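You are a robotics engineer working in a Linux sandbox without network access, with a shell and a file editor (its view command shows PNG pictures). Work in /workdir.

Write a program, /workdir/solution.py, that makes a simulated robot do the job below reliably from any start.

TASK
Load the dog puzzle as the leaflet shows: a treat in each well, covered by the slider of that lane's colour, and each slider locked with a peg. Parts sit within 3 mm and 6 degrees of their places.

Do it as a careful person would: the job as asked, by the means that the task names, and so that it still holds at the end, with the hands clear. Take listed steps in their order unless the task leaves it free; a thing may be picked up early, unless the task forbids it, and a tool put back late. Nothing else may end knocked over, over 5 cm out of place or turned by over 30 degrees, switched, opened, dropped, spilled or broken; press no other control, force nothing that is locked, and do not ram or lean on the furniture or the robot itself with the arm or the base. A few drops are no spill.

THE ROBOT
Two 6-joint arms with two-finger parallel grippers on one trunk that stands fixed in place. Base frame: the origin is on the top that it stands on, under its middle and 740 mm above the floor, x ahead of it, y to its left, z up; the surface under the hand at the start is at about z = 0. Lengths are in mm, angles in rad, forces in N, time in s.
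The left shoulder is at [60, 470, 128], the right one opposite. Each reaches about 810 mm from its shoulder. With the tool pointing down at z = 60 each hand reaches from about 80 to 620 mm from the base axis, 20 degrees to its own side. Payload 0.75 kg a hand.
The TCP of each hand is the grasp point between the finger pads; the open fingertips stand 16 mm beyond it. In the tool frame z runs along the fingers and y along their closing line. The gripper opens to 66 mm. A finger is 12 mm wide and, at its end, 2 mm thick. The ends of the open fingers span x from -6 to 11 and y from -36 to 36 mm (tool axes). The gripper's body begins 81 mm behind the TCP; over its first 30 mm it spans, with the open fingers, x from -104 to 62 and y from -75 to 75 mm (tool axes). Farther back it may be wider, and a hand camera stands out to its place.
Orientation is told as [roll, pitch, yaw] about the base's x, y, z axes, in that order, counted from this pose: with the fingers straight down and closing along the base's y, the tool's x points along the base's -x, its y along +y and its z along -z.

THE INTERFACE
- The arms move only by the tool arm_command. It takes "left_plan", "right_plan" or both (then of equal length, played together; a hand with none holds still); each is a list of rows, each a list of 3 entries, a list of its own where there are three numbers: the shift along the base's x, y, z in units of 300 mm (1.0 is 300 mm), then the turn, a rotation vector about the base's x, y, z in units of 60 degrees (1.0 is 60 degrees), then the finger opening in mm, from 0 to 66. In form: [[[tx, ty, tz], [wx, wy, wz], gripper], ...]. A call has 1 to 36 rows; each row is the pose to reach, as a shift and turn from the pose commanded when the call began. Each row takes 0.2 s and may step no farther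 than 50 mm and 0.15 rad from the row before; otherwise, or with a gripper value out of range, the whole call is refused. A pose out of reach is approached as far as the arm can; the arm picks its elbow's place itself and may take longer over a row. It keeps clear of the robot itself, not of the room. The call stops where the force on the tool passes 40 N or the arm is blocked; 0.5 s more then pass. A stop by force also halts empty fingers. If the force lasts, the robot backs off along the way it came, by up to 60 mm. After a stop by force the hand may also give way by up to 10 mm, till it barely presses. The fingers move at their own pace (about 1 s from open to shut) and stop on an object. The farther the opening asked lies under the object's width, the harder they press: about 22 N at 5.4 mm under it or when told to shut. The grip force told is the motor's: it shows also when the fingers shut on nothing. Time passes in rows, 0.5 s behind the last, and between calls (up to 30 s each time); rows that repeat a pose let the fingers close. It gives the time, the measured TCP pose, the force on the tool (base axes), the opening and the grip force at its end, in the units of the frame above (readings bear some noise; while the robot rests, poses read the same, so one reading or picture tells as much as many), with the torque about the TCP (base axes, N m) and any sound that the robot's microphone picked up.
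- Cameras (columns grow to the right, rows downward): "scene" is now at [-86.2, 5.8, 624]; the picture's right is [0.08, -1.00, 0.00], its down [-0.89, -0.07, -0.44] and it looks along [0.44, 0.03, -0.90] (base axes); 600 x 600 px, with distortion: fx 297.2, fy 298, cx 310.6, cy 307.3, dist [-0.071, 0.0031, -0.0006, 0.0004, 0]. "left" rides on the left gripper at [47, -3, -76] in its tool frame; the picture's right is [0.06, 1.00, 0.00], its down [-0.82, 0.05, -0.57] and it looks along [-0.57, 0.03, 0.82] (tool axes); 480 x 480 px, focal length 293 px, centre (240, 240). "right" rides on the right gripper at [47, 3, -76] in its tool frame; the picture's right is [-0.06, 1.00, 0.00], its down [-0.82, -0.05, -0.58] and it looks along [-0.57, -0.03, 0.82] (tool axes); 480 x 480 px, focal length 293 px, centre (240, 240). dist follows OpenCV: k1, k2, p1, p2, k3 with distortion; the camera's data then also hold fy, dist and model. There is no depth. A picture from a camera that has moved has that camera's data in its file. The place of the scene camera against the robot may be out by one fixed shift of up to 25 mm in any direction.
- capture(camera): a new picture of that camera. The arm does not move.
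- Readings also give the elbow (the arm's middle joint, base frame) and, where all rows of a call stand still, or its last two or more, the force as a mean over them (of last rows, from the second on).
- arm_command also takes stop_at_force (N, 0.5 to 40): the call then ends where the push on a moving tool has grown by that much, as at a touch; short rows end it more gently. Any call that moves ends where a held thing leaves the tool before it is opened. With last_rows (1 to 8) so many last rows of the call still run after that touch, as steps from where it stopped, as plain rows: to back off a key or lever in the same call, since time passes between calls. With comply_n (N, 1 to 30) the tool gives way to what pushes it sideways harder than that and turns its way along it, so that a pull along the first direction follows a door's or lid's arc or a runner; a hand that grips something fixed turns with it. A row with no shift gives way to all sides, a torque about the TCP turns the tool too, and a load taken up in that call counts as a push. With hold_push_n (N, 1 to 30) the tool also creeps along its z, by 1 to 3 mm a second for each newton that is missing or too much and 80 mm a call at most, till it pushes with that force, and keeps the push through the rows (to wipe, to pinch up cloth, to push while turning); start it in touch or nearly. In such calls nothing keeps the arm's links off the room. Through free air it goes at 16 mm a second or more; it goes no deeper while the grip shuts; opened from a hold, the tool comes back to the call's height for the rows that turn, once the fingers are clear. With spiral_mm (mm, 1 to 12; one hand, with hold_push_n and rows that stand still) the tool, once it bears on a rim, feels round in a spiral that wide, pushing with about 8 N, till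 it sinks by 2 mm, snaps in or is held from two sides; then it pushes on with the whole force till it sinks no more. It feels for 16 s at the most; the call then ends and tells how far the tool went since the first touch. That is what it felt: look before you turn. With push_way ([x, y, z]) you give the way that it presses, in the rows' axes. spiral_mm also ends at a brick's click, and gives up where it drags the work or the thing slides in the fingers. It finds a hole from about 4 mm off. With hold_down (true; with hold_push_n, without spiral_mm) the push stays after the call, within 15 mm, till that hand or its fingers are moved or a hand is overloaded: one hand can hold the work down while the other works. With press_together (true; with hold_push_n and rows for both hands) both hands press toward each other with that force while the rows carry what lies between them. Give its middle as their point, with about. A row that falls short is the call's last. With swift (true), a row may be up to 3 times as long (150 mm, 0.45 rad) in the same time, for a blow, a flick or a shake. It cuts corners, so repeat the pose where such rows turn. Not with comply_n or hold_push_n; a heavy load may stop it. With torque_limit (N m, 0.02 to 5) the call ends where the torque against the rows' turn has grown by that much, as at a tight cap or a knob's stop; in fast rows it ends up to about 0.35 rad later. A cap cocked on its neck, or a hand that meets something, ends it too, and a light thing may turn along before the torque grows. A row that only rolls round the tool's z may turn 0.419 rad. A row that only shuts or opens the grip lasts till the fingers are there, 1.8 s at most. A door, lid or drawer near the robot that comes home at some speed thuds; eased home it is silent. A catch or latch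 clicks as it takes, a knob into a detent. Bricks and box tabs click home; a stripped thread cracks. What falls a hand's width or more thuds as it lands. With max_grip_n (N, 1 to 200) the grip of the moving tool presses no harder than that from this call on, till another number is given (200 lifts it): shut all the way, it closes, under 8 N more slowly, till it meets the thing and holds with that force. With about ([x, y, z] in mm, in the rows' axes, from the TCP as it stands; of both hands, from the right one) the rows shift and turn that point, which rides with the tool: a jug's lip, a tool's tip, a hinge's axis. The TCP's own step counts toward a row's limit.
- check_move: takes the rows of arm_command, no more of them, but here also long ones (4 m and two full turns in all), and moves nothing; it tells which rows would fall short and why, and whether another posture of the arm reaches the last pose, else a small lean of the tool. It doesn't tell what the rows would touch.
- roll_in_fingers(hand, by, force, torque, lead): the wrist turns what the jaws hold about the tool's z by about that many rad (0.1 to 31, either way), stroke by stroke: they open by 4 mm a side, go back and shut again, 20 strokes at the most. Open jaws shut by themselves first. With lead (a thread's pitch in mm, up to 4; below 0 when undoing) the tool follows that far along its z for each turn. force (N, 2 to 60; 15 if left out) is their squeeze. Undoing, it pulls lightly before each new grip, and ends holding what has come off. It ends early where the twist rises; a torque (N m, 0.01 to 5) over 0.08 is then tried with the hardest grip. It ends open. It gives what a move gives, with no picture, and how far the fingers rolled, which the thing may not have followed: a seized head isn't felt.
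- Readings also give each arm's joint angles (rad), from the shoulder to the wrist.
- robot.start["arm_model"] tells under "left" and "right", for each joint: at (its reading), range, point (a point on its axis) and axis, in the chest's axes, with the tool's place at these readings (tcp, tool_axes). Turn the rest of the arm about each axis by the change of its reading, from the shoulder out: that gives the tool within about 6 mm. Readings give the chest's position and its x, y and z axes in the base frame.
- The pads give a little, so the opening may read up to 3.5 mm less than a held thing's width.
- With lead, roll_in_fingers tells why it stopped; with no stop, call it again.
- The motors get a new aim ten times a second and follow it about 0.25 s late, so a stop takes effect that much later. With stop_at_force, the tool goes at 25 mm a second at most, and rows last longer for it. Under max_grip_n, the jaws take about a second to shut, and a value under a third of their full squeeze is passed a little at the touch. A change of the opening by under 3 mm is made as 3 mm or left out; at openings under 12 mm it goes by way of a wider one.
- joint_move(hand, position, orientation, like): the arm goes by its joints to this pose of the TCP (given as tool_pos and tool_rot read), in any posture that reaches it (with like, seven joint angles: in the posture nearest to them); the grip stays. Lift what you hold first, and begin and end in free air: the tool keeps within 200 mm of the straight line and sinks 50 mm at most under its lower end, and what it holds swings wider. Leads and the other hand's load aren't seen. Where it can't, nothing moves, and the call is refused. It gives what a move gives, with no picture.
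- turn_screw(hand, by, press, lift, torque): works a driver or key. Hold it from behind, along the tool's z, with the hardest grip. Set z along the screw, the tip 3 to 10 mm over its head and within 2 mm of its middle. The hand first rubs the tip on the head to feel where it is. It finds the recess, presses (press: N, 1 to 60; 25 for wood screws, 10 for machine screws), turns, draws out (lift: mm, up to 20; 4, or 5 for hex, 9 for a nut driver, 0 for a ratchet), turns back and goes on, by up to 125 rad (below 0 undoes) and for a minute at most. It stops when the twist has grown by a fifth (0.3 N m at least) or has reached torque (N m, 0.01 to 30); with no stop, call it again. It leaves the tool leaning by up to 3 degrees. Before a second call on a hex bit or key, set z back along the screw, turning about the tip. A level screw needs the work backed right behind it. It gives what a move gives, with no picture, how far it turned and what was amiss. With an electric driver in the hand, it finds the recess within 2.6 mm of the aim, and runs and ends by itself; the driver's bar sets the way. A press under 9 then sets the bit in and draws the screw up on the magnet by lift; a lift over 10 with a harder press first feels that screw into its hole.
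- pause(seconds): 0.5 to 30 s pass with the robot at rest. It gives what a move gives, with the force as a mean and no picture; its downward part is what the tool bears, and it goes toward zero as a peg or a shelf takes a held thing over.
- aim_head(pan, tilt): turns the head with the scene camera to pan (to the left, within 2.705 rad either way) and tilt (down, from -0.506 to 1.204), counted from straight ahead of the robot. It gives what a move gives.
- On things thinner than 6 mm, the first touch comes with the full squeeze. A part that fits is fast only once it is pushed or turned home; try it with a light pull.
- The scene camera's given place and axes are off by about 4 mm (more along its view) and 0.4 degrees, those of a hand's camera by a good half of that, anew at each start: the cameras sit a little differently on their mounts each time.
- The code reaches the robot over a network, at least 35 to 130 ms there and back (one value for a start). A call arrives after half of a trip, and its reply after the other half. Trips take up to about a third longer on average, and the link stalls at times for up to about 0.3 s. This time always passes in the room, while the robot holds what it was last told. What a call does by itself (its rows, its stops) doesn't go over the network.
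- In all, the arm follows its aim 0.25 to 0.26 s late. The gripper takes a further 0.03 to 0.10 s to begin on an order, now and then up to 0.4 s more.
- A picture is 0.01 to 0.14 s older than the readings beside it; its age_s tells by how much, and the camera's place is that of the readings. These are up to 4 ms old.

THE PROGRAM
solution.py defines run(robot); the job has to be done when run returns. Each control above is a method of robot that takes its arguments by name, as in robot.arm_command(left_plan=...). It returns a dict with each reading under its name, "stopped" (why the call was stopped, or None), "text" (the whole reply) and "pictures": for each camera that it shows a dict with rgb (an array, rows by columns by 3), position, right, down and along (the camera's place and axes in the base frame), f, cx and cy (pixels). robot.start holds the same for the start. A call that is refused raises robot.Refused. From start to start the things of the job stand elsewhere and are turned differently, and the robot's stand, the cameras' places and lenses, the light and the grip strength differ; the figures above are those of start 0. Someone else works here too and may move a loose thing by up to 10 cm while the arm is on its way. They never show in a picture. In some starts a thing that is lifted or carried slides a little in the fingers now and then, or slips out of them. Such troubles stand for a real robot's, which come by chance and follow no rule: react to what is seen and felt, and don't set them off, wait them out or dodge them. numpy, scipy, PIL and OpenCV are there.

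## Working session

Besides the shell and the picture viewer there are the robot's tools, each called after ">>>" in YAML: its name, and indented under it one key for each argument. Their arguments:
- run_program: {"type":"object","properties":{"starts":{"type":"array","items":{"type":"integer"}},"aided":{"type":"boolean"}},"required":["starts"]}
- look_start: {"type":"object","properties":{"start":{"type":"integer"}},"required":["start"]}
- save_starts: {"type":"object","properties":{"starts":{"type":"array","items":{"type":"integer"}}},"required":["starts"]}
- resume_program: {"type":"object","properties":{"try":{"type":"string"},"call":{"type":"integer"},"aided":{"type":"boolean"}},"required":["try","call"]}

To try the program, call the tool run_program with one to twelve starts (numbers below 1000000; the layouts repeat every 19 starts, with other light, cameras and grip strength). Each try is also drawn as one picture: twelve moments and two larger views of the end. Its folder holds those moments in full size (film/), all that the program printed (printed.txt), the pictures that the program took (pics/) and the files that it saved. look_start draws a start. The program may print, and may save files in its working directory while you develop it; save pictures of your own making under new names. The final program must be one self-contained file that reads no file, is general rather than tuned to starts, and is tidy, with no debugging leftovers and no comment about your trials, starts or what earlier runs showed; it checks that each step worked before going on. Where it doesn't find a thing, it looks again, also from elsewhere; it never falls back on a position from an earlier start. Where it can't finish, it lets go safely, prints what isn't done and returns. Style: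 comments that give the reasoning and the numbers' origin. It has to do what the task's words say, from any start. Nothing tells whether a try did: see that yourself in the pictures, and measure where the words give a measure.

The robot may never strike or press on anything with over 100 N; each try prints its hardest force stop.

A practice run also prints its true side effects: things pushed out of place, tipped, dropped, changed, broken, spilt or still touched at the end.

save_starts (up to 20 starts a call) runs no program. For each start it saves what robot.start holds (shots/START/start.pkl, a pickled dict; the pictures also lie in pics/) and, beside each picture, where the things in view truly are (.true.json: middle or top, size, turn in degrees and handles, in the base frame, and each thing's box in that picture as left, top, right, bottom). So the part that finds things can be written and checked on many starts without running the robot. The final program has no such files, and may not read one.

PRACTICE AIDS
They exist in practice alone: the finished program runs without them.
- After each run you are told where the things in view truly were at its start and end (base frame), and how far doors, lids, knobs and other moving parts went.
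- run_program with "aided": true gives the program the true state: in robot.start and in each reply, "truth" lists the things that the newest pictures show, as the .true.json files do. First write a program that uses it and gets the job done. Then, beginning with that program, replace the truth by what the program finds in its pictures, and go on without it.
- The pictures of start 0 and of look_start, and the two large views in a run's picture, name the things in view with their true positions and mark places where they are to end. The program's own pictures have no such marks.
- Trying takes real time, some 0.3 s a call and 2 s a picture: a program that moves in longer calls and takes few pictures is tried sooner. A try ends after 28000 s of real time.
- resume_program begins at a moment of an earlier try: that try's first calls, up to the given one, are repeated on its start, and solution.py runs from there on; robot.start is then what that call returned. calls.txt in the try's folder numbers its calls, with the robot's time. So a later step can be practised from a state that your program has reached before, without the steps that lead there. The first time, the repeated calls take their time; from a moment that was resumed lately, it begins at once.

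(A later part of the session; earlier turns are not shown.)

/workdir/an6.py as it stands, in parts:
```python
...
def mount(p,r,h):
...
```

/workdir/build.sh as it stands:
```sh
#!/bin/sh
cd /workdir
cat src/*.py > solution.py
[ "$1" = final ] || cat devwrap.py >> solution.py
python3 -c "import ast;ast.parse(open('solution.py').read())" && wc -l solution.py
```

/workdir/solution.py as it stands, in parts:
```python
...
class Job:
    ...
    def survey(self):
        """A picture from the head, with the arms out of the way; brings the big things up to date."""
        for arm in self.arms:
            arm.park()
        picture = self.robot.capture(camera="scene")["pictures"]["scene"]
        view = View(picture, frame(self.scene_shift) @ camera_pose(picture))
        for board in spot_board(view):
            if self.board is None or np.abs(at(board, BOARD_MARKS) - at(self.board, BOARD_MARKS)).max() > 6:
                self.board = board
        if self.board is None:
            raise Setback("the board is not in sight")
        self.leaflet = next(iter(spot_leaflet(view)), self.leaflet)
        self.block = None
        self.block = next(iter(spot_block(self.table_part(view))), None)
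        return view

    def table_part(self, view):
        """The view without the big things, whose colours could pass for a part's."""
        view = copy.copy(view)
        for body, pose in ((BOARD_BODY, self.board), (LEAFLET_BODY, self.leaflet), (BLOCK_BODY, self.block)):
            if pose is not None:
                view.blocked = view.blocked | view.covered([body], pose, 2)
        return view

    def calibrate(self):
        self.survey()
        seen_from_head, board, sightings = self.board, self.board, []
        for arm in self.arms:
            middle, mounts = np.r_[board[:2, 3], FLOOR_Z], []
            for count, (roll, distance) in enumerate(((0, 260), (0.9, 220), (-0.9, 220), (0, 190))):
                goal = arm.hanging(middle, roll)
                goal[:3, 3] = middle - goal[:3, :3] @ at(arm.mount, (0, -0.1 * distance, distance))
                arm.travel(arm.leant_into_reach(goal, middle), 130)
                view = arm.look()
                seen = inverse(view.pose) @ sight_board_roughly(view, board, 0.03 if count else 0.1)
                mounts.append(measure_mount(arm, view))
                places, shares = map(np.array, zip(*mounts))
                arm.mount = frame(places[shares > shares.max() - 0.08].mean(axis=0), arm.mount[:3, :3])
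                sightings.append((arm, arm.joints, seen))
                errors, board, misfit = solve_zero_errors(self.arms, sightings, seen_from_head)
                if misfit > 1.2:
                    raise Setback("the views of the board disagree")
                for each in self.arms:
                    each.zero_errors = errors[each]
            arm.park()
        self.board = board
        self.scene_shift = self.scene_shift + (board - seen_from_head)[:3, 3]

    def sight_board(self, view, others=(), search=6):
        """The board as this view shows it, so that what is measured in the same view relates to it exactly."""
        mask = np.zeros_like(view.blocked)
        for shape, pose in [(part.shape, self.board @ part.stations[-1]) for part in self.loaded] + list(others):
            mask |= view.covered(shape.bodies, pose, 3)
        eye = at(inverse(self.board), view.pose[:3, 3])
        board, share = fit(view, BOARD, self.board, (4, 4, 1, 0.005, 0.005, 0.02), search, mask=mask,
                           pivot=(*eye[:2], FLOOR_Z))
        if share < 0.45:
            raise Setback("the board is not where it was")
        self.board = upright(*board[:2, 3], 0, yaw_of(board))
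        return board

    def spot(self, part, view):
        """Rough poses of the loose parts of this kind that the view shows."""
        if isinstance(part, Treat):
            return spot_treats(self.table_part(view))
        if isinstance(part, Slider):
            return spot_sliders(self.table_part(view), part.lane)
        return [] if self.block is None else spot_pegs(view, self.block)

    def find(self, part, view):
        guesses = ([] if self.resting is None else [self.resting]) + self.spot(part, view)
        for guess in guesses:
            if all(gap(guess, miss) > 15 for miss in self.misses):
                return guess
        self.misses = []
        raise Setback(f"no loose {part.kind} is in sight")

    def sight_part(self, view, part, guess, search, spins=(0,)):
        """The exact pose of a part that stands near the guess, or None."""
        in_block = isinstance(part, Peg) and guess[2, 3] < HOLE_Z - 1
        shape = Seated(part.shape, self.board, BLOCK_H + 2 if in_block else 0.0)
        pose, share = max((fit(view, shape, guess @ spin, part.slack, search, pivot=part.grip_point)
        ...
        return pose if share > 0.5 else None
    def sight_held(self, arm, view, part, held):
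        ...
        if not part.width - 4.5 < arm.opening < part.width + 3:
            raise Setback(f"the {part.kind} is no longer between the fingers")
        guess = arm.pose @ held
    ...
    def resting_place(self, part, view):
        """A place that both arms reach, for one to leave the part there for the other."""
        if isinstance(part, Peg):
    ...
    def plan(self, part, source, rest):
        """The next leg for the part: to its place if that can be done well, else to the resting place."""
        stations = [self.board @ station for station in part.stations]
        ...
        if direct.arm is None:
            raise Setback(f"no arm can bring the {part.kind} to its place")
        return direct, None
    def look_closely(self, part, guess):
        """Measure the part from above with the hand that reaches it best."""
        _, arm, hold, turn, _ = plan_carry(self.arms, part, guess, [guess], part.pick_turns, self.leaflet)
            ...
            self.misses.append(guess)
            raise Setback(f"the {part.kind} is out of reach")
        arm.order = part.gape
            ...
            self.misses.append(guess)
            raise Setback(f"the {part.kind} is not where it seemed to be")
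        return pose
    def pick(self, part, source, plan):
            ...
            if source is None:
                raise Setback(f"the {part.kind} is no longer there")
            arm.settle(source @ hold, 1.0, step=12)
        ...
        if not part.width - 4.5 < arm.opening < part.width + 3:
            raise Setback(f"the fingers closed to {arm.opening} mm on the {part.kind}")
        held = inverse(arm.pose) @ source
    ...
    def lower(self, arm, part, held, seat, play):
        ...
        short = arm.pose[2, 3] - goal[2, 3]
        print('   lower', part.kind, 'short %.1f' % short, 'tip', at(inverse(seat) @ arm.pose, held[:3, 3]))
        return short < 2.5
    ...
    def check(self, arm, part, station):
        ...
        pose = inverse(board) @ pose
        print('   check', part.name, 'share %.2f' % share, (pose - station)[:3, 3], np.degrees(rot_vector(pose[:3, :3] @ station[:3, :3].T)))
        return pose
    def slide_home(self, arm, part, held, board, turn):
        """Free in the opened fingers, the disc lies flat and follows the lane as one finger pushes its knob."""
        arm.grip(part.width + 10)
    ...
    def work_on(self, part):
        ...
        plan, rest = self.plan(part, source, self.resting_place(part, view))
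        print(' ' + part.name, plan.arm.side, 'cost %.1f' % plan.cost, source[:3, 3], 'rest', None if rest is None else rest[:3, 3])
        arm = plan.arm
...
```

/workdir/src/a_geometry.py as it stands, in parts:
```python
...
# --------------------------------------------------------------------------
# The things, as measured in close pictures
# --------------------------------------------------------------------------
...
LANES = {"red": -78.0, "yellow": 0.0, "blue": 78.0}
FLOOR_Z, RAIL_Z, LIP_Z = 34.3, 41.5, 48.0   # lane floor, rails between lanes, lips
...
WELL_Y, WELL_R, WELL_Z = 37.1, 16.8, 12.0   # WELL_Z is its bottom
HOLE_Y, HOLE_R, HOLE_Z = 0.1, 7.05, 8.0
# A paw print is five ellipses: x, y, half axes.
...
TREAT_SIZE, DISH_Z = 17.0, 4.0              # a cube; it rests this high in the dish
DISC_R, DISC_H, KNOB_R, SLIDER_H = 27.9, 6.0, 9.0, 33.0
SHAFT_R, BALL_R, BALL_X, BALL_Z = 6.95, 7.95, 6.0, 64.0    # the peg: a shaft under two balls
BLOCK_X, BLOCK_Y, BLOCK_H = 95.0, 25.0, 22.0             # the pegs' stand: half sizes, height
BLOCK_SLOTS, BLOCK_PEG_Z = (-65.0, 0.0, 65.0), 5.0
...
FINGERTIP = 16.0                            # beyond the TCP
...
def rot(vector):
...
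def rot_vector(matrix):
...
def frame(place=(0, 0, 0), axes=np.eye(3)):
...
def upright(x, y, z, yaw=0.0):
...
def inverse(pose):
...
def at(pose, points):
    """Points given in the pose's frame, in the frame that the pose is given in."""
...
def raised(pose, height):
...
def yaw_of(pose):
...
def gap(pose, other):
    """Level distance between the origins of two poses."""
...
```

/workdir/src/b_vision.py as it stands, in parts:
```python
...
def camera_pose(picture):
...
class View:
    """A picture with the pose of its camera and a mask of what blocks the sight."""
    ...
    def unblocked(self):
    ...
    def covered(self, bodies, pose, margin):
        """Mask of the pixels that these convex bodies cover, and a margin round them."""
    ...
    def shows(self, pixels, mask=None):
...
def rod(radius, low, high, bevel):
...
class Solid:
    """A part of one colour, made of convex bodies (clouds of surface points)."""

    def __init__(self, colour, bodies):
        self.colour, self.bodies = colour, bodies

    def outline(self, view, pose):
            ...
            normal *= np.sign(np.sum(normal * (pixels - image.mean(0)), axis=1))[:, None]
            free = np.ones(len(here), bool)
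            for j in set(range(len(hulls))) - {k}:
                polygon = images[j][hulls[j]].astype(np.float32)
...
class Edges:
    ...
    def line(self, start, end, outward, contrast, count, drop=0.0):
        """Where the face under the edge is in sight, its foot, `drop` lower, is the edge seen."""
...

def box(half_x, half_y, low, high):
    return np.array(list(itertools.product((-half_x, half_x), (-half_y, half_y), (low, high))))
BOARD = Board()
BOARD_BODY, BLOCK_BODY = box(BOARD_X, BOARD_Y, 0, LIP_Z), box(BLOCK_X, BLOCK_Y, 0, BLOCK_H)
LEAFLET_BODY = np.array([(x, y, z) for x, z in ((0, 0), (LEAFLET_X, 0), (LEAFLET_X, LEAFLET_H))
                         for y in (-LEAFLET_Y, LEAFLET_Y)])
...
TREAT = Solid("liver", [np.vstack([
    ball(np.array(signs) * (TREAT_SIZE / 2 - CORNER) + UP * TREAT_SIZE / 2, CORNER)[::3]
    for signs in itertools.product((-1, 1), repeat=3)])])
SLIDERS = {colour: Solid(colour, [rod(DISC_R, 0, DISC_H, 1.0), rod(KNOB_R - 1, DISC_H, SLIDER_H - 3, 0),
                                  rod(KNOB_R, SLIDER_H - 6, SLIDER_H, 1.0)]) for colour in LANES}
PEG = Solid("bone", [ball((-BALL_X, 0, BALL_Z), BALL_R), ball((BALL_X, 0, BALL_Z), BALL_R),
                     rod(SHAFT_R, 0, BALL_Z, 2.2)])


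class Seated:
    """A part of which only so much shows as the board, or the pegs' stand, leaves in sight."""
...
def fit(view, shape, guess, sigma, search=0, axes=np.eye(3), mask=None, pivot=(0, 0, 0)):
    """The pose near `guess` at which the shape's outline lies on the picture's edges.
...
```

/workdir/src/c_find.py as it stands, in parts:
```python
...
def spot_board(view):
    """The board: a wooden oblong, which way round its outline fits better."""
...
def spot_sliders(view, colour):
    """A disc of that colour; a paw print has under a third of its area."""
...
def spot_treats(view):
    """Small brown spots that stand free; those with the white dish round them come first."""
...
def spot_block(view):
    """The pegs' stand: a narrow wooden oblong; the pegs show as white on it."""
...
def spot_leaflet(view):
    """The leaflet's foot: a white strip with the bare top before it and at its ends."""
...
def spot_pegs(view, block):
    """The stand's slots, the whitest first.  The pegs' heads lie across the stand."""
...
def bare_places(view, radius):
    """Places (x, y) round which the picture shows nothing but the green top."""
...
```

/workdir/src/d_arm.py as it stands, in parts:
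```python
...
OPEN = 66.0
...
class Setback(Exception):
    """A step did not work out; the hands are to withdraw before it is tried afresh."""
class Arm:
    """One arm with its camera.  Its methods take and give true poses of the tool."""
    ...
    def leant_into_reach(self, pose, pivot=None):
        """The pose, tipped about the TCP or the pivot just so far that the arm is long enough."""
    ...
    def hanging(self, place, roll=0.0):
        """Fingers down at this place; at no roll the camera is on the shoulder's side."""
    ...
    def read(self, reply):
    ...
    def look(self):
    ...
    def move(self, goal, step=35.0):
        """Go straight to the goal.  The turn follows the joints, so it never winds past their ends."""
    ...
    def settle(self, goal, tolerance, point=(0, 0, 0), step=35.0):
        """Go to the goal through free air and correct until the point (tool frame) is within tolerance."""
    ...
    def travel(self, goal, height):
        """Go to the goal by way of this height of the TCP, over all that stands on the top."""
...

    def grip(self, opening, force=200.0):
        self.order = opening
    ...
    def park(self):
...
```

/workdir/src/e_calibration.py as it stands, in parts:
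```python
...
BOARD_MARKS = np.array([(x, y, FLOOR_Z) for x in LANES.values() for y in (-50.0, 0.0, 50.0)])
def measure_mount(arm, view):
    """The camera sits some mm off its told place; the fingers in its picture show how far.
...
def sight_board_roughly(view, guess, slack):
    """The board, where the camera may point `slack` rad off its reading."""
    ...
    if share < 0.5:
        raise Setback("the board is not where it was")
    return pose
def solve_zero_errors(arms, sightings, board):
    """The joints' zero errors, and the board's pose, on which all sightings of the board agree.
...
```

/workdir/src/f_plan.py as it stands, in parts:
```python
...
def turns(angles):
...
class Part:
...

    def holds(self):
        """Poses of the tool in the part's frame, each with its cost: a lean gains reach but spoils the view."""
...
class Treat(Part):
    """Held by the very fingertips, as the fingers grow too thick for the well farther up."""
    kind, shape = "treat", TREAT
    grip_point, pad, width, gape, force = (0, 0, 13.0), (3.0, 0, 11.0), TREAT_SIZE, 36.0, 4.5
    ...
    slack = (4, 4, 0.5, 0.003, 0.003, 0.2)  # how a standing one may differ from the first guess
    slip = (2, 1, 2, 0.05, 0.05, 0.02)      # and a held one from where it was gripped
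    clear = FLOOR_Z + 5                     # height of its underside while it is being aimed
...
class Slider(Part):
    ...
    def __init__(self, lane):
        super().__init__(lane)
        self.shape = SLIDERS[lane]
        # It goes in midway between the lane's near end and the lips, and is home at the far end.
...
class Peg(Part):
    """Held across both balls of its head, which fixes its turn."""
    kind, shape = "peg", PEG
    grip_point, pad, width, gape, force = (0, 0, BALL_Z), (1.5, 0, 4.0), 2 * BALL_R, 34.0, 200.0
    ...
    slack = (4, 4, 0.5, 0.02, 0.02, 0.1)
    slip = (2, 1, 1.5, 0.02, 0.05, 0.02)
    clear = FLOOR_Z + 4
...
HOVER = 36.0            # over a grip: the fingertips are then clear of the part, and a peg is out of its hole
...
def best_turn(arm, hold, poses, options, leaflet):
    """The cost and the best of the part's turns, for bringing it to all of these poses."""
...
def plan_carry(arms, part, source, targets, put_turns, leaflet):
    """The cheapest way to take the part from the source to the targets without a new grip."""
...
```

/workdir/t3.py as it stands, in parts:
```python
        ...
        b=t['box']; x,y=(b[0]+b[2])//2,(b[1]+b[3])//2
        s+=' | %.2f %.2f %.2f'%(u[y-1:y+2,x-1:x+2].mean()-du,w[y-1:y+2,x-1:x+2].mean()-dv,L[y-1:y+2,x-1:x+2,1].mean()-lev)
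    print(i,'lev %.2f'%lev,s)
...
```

View /workdir/v/m.png

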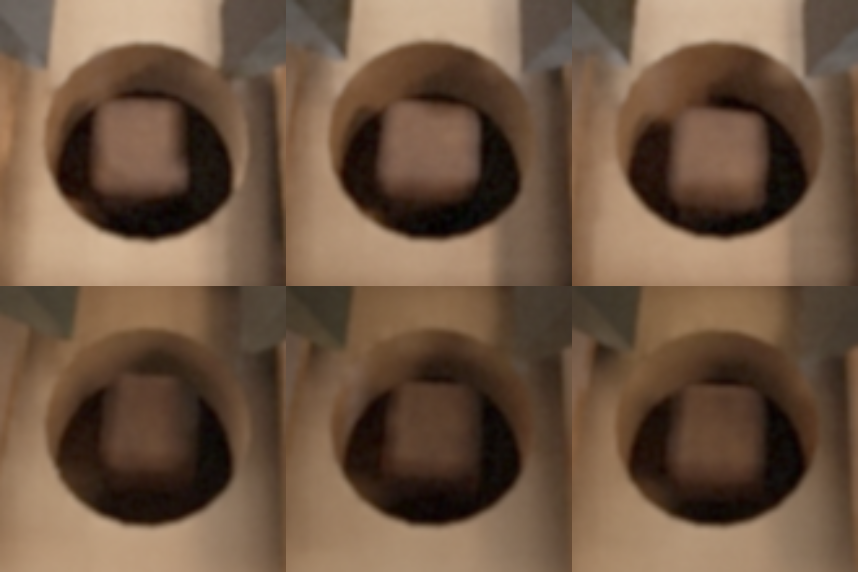

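```bash
cd /workdir && python3 - <<'E'
import re
def sub(f,a,b):
    s=open(f).read(); assert s.count(a)==1,(f,a,s.count(a)); open(f,'w').write(s.replace(a,b))
sub('src/a_geometry.py','0.1, 7.05, 8.0','0.1, 7.05, 12.0')
sub('src/b_vision.py','''    def __init__(self, colour, bodies):
        self.colour, self.bodies = colour, bodies
''','''    def __init__(self, colour, bodies, lit_below=np.inf):
        self.colour, self.bodies, self.lit_below = colour, bodies, lit_below
''')
sub('src/b_vision.py','''            free = np.ones(len(here), bool)
''','''            free = at(inverse(pose), here)[:, 2] < self.lit_below
''')
sub('src/b_vision.py','''def box(half_x''','''class TreatTop(Edges):
    """In a well, a treat's sides are as black as the bottom; only its top face shows."""

    def __init__(self):
        super().__init__()
        half, z = TREAT_SIZE / 2 - 0.7, TREAT_SIZE - 1     # halfway round its rounded edges
        for turn in map(rot_z, np.arange(4) * np.pi / 2):
            self.line(turn @ (half, -half, z), turn @ (half, half, z), turn[:, 0], "light", 9)


def box(half_x''')
sub('src/b_vision.py','''                     rod(SHAFT_R, 0, BALL_Z, 2.2)])
''','''                     rod(SHAFT_R, 0, BALL_Z, 2.2)])
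HELD_PEG = Solid("bone", PEG.bodies, lit_below=BALL_Z - 4)     # its head is in the fingers' shadow
''')
sub('src/f_plan.py','''    def holds(self):''','''    def fills(self, opening):
        """Whether fingers that stand this far apart have it between them; the pads give by up to 3.5 mm."""
        return self.width - 4.5 < opening < self.width + 3

    def holds(self):''')
sub('src/f_plan.py','''kind, shape = "treat", TREAT''','''kind, shape, held_shape, seated_shape = "treat", TREAT, TREAT, TreatTop()''')
sub('src/f_plan.py','''slip = (2, 1, 2, 0.05, 0.05, 0.02) ''','''slip = (2, 0.3, 1, 1e-4, 0.05, 1e-4) ''')
sub('src/f_plan.py','''self.shape = SLIDERS[lane]''','''self.shape = self.held_shape = self.seated_shape = SLIDERS[lane]''')
sub('src/f_plan.py','''kind, shape = "peg", PEG''','''kind, shape, held_shape, seated_shape = "peg", PEG, HELD_PEG, PEG''')
sub('src/f_plan.py','''slip = (2, 1, 1.5, 0.02, 0.05, 0.02)''','''slip = (1, 0.3, 1, 0.01, 0.03, 1e-4)''')
E
cat > src/g_job.py <<'E'
# --------------------------------------------------------------------------
# The job
# --------------------------------------------------------------------------
TRAVEL_Z = 95.0         # for the lowest point of hand and load: the pegs stand 80 high
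AWKWARD = 2.0           # a plan that costs more is weighed against a hand-over
ATTEMPTS = 4


class Load:
    """A part in a hand.  Its poses are in the tool frame: as it was gripped, and as last seen."""

    def __init__(self, arm, part, gripped):
        self.arm, self.part, self.gripped, self.held = arm, part, gripped, gripped


class Job:
    def __init__(self, robot):
        self.robot = robot
        self.arms = [Arm(robot, side) for side in ("left", "right")]
        self.scene_shift = np.zeros(3)      # true place of the scene camera less the told one
        self.board = self.leaflet = self.block = None
        self.loaded = []                    # the parts that are in their places
        self.misses = []                    # places where a close look found nothing
        self.resting = None                 # where the part in work was last put down
        self.load = None

    # ---- looking

    def survey(self):
        """A picture from the head, with the arms out of the way; brings the big things up to date."""
        for arm in self.arms:
            arm.park()
        picture = self.robot.capture(camera="scene")["pictures"]["scene"]
        view = View(picture, frame(self.scene_shift) @ camera_pose(picture))
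        for board in spot_board(view):
            if self.board is None or np.abs(at(board, BOARD_MARKS) - at(self.board, BOARD_MARKS)).max() > 6:
                self.board = board
        if self.board is None:
            raise Setback("the board is not in sight")
        self.leaflet = next(iter(spot_leaflet(view)), self.leaflet)
        self.block = None
        self.block = next(iter(spot_block(self.table_part(view))), None)
        return view

    def table_part(self, view):
        """The view without the big things, whose colours could pass for a part's."""
        view = copy.copy(view)
        for body, pose in ((BOARD_BODY, self.board), (LEAFLET_BODY, self.leaflet), (BLOCK_BODY, self.block)):
            if pose is not None:
                view.blocked = view.blocked | view.covered([body], pose, 2)
        return view

    def calibrate(self):
        self.survey()
        seen_from_head, board, sightings = self.board, self.board, []
        for arm in self.arms:
            middle, mounts = np.r_[board[:2, 3], FLOOR_Z], []
            for count, (roll, distance) in enumerate(((0, 260), (0.9, 220), (-0.9, 220), (0, 190))):
                goal = arm.hanging(middle, roll)
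                goal[:3, 3] = middle - goal[:3, :3] @ at(arm.mount, (0, -0.1 * distance, distance))
                arm.travel(arm.leant_into_reach(goal, middle), 130)
                view = arm.look()
                seen = inverse(view.pose) @ sight_board_roughly(view, board, 0.03 if count else 0.1)
                mounts.append(measure_mount(arm, view))
                places, shares = map(np.array, zip(*mounts))
                arm.mount = frame(places[shares > shares.max() - 0.08].mean(axis=0), arm.mount[:3, :3])
                sightings.append((arm, arm.joints, seen))
                errors, board, misfit = solve_zero_errors(self.arms, sightings, seen_from_head)
                if misfit > 1.2:
                    raise Setback("the views of the board disagree")
                for each in self.arms:
                    each.zero_errors = errors[each]
            arm.park()
        self.board = board
        self.scene_shift = self.scene_shift + (board - seen_from_head)[:3, 3]

    def sight_board(self, view, others=(), search=6):
        """The board as this view shows it, so that what is measured in the same view relates to it exactly."""
        mask = np.zeros_like(view.blocked)
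        for shape, pose in [(part.shape, self.board @ part.stations[-1]) for part in self.loaded] + list(others):
            mask |= view.covered(shape.bodies, pose, 3)
        eye = at(inverse(self.board), view.pose[:3, 3])
        board, share = fit(view, BOARD, self.board, (4, 4, 1, 0.005, 0.005, 0.02), search, mask=mask,
                           pivot=(*eye[:2], FLOOR_Z))
        if share < 0.45:
            raise Setback("the board is not where it was")
        self.board = upright(*board[:2, 3], 0, yaw_of(board))
        return board

    def spot(self, part, view):
        """Rough poses of the loose parts of this kind that the view shows."""
        if isinstance(part, Treat):
            return spot_treats(self.table_part(view))
        if isinstance(part, Slider):
            return spot_sliders(self.table_part(view), part.lane)
        return [] if self.block is None else spot_pegs(view, self.block)

    def find(self, part, view):
        guesses = ([] if self.resting is None else [self.resting]) + self.spot(part, view)
        for guess in guesses:
            if all(gap(guess, miss) > 15 for miss in self.misses):
                return guess
        self.misses = []
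        raise Setback(f"no loose {part.kind} is in sight")

    def sight_part(self, view, part, guess, search, spins=(0,)):
        """The exact pose of a part that stands near the guess, or None."""
        in_block = isinstance(part, Peg) and guess[2, 3] < (BLOCK_PEG_Z + HOLE_Z) / 2
        shape = Seated(part.shape, self.board, BLOCK_H + 2 if in_block else 0.0)
        pose, share = max((fit(view, shape, guess @ spin, part.slack, search, pivot=part.grip_point)
                           for spin in turns(spins)), key=lambda found: found[1])
        return pose if share > 0.5 else None

    def sight_load(self, view):
        """Measure the held part anew, as it may have slid."""
        load, arm, part = self.load, self.load.arm, self.load.part
        if not part.fills(arm.opening):
            raise Setback(f"the {part.kind} is no longer between the fingers")
        view = view.unblocked() if isinstance(part, Peg) else view      # the fingers hide nothing of a peg
        fits = [fit(view, part.held_shape, arm.pose @ held, part.slip, search, arm.pose[:3, :3], pivot=part.grip_point)
                for held, search in ((load.gripped, 0), (load.held, 14))]
        pose, share = fits[int(fits[1][1] > fits[0][1] + 0.08)]
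        seen = inverse(arm.pose) @ pose
        print('   held', part.kind, '%.2f %.2f' % (fits[0][1], fits[1][1]), at(seen, part.grip_point) - at(load.gripped, part.grip_point), np.degrees(rot_vector(seen[:3, :3] @ load.gripped[:3, :3].T)))
        if share > 0.5:
            load.held = seen

    # ---- fetching

    def resting_place(self, part, view):
        """A place that both arms reach, for one to leave the part there for the other."""
        if isinstance(part, Peg):
            taken = [other.lane for other in self.loaded + [part] if isinstance(other, Peg)]
            places = [self.board @ Peg(lane).stations[0] for lane in LANES if lane not in taken]
        else:
            places = [upright(x, y, 0) for x, y in bare_places(view, DISC_R + 20) if np.hypot(x, y) > 150]
        return min(places, default=None,
                   key=lambda place: max(np.linalg.norm(place[:3, 3] - arm.shoulder) for arm in self.arms))

    def plan(self, part, source, rest):
        """The next leg for the part: to its place if that can be done well, else to the resting place."""
        stations = [self.board @ station for station in part.stations]
        direct = plan_carry(self.arms, part, source, stations, part.put_turns, self.leaflet)
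        if direct.cost > AWKWARD and rest is not None and gap(source, rest) > 30:
            first = plan_carry(self.arms, part, source, [rest], part.pick_turns, self.leaflet)
            second = plan_carry(self.arms, part, rest, stations, part.put_turns, self.leaflet)
            if first.cost + second.cost + 1 < direct.cost:
                return first, True
        if direct.arm is None:
            raise Setback(f"no arm can bring the {part.kind} to its place")
        return direct, False

    def look_closely(self, part, guess):
        """Measure the part from above with the hand that reaches it best."""
        _, arm, hold, turn, _ = plan_carry(self.arms, part, guess, [guess], part.pick_turns, self.leaflet)
        if arm is None:
            self.misses.append(guess)
            raise Setback(f"the {part.kind} is out of reach")
        arm.order = part.gape
        over = guess @ turn @ hold
        arm.travel(raised(over, max(TRAVEL_Z + FINGERTIP - over[2, 3], 45)), TRAVEL_Z + FINGERTIP)
        pose = self.sight_part(arm.look(), part, guess, 26, (0, 30, 60) if isinstance(part, Treat) else (0,))
        if pose is None:
            self.misses.append(guess)
            raise Setback(f"the {part.kind} is not where it seemed to be")
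        return pose

    def pick(self, part, source, plan):
        """Grip the part and lift it clear."""
        arm, hold, source = plan.arm, plan.hold, source @ plan.pick_turn
        for other in set(self.arms) - {arm}:
            other.park()
        arm.order = part.gape
        arm.travel(raised(source @ hold, HOVER), TRAVEL_Z + FINGERTIP)
        for _ in range(2):                  # the second look, with the fingers round it, shows that it is still there
            source = self.sight_part(arm.look(), part, source, 8)
            if source is None:
                raise Setback(f"the {part.kind} is no longer there")
            arm.settle(source @ hold, 1.0, step=12)
        arm.grip(0, part.force)
        if not part.fills(arm.opening):
            raise Setback(f"the fingers closed to {arm.opening} mm on the {part.kind}")
        held = inverse(arm.pose) @ source
        if not isinstance(part, Slider):    # the fingers have turned it square to themselves
            axes = held[:3, :3]
            side = np.argmax(np.abs(axes[1]))
            twist = rot(np.cross(axes[:, side] * np.sign(axes[1, side]), (0, 1, 0)))
            held = frame(at(held, part.grip_point), twist @ axes) @ frame(-np.array(part.grip_point))
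        held[1, 3] -= at(held, part.grip_point)[1]          # and centred it
        self.load, self.resting = Load(arm, part, held), None
        arm.move(raised(arm.pose, HOVER), step=6)
        self.sight_load(arm.look())

    # ---- placing

    def aim(self, station):
        """Bring the load just over a station (board frame).  Gives the board as last seen."""
        load, arm, part, board = self.load, self.load.arm, self.load.part, self.board
        for z, tolerance in ((TRAVEL_Z - 20, 2.0), (part.clear, 1.0)):
            goal = raised(board @ station, z - station[2, 3]) @ inverse(load.held)
            if z > part.clear:
                arm.travel(goal, TRAVEL_Z + load.held[2, 3])
            else:
                arm.settle(goal, tolerance, load.held[:3, 3], step=12)
            view = arm.look()
            self.sight_load(view)
            board = self.sight_board(view, [(part.shape, arm.pose @ load.held)], 16 if z > part.clear else 4)
        return board

    def let_go(self, opening):
        self.load.arm.grip(opening)
        self.load = None

    def lower(self, seat):
        """Let the load down from just over its seat; True if it went in rather than bearing on the rim."""
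        arm, part, held = self.load.arm, self.load.part, self.load.held
        over = raised(seat, part.clear - 1.5 - seat[2, 3]) @ inverse(held)
        arm.settle(over, 0.5, held[:3, 3], step=6)
        goal = raised(over, -9)
        arm.move(goal, step=2)
        short = arm.pose[2, 3] - goal[2, 3]
        print('   lower', part.kind, 'short %.1f' % short, 'tip', at(inverse(seat) @ arm.pose, held[:3, 3]))
        return short < 2.5

    def place(self, station):
        """Set the load into a station (board frame).  Gives the board as last seen."""
        load = self.load
        for _ in range(4):
            board = self.aim(station)
            if self.lower(board @ station):
                load.arm.move(raised(board @ station, -1) @ inverse(load.held), step=3)
                print('   seated', at(inverse(board @ station) @ load.arm.pose, load.held[:3, 3]))
                return board
        raise Setback(f"the {load.part.kind} would not go in")

    def sight_seated(self, arm, part):
        """The pose of a part at or near its place, in the board's frame; None if it is not there."""
        view, station = arm.look(), part.stations[-1]
        board = self.sight_board(view, [(part.shape, self.board @ station)])
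        pose, share = fit(view, Seated(part.seated_shape, board), board @ station, part.slack, 8,
                          pivot=part.grip_point)
        pose = inverse(board) @ pose
        print('   check', part.name, 'share %.2f' % share, (pose - station)[:3, 3], np.degrees(rot_vector(pose[:3, :3] @ station[:3, :3].T)))
        return pose if share > 0.45 else None

    def slide_home(self, board, turn):
        """Free in the opened fingers, the disc lies flat and follows the lane as one finger pushes its knob."""
        arm, part, held = self.load.arm, self.load.part, self.load.held
        self.let_go(part.width + 10)
        home = board @ part.stations[-1] @ turn @ inverse(held)
        across = home[:3, 1] * np.sign(home[:3, 1] @ board[:3, 1])
        home[:3, 3] += across * (arm.opening / 2 - KNOB_R) + 1.0 * board[:3, 1]
        arm.move(home, step=6)
        arm.move(frame(-4 * across) @ home, step=4)

    def deliver(self, rest):
        """Bring the load to its place, or else to the resting place."""
        load, arm, part = self.load, self.load.arm, self.load.part
        hold = inverse(load.gripped)
        cost, turn = best_turn(arm, hold, [self.board @ station for station in part.stations], part.put_turns, self.leaflet)
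        if rest is not None:
            _, turn = best_turn(arm, hold, [rest], part.pick_turns, self.leaflet)
            if isinstance(part, Peg):
                self.place(inverse(self.board) @ rest @ turn)
            else:
                goal = rest @ turn @ inverse(load.held)
                arm.travel(raised(goal, 15), TRAVEL_Z + load.held[2, 3])
                arm.move(goal, step=3)
            self.let_go(part.gape)
            self.resting = rest
            arm.rise(HOVER + 10)
            return
        board = self.place(part.stations[0] @ turn)
        if isinstance(part, Slider):
            self.slide_home(board, turn)
        else:
            self.let_go(part.width + (5 if isinstance(part, Treat) else 12))
        arm.rise(HOVER + 10)
        if self.sight_seated(arm, part) is None:
            raise Setback(f"the {part.kind} is not in its place")
        self.loaded.append(part)

    def work_on(self, part):
        view, rest = self.survey(), None
        if self.load is None:
            source = self.look_closely(part, self.find(part, view))
            place = self.resting_place(part, view)
            plan, relay = self.plan(part, source, place)
            rest = place if relay else None
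            print(' ' + part.name, plan.arm.side, 'cost %.1f' % plan.cost, source[:3, 3], 'rest', None if rest is None else rest[:3, 3])
            self.pick(part, source, plan)
        self.deliver(rest)

    def withdraw(self):
        """After a setback: keep a load that is still held, and free the fingers of anything else."""
        for arm in self.arms:
            if arm.order == 0:
                arm.grip(0, self.load.part.force if self.load else 4.5)
                if self.load is None or not self.load.part.fills(arm.opening):
                    self.load = None
                    arm.grip(min(arm.opening + 8, OPEN))

    def run(self):
        for _ in range(3):
            try:
                self.calibrate()
                break
            except Setback as setback:
                print("SETBACK calibration", setback)
        for kind in (Treat, Slider, Peg):
            # The lanes farthest from the left arm come first, which keeps a near hole free for a hand-over.
            for part in sorted(map(kind, LANES), key=lambda part: at(self.board, (part.x, 0, 0))[1]):
                self.misses, self.resting = [], None
                for _ in range(ATTEMPTS):
                    try:
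                        self.work_on(part)
                    except Setback as setback:
                        print("SETBACK", part.name, setback)
                        self.withdraw()
                    if part in self.loaded:
                        break
                else:
                    self.survey()
                    return
        for arm in self.arms:
            arm.park()


def run(robot):
    Job(robot).run()
E
python3 - <<'E'
def sub(f,a,b):
    s=open(f).read(); assert s.count(a)==1,(f,a,s.count(a)); open(f,'w').write(s.replace(a,b))
sub('/workdir/src/d_arm.py','''    def grip(self, opening''','''    def rise(self, height):
        self.move(self.leant_into_reach(raised(self.pose, height)), step=10)

    def grip(self, opening''')
E
./build.sh; SRC=1 python3 replay.py '009_start[1]'
```

```text
1291 solution.py
replay ends at 97 (arm_command)
30:board:92 33:part:92 36:part:85 42:part:90 49:load:97 53:load:56 53:board:82 57:load:56 57:board:88 67:board:87 67:seate:83 71:board:92 74:part:85 77:part:91 83:part:97 88:load:92 92:load:65 92:board:90
```

```bash
cd /workdir && df -h . | tail -1; du -sh runs/009_start1; ls -la runs/009_start1/log.pkl
```

```text
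/dev/vda        252G  2.0G   80G   3% /
93M	runs/009_start1
-rw-r--r-- 1 agent agent 65789019 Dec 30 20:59 runs/009_start1/log.pkl
```

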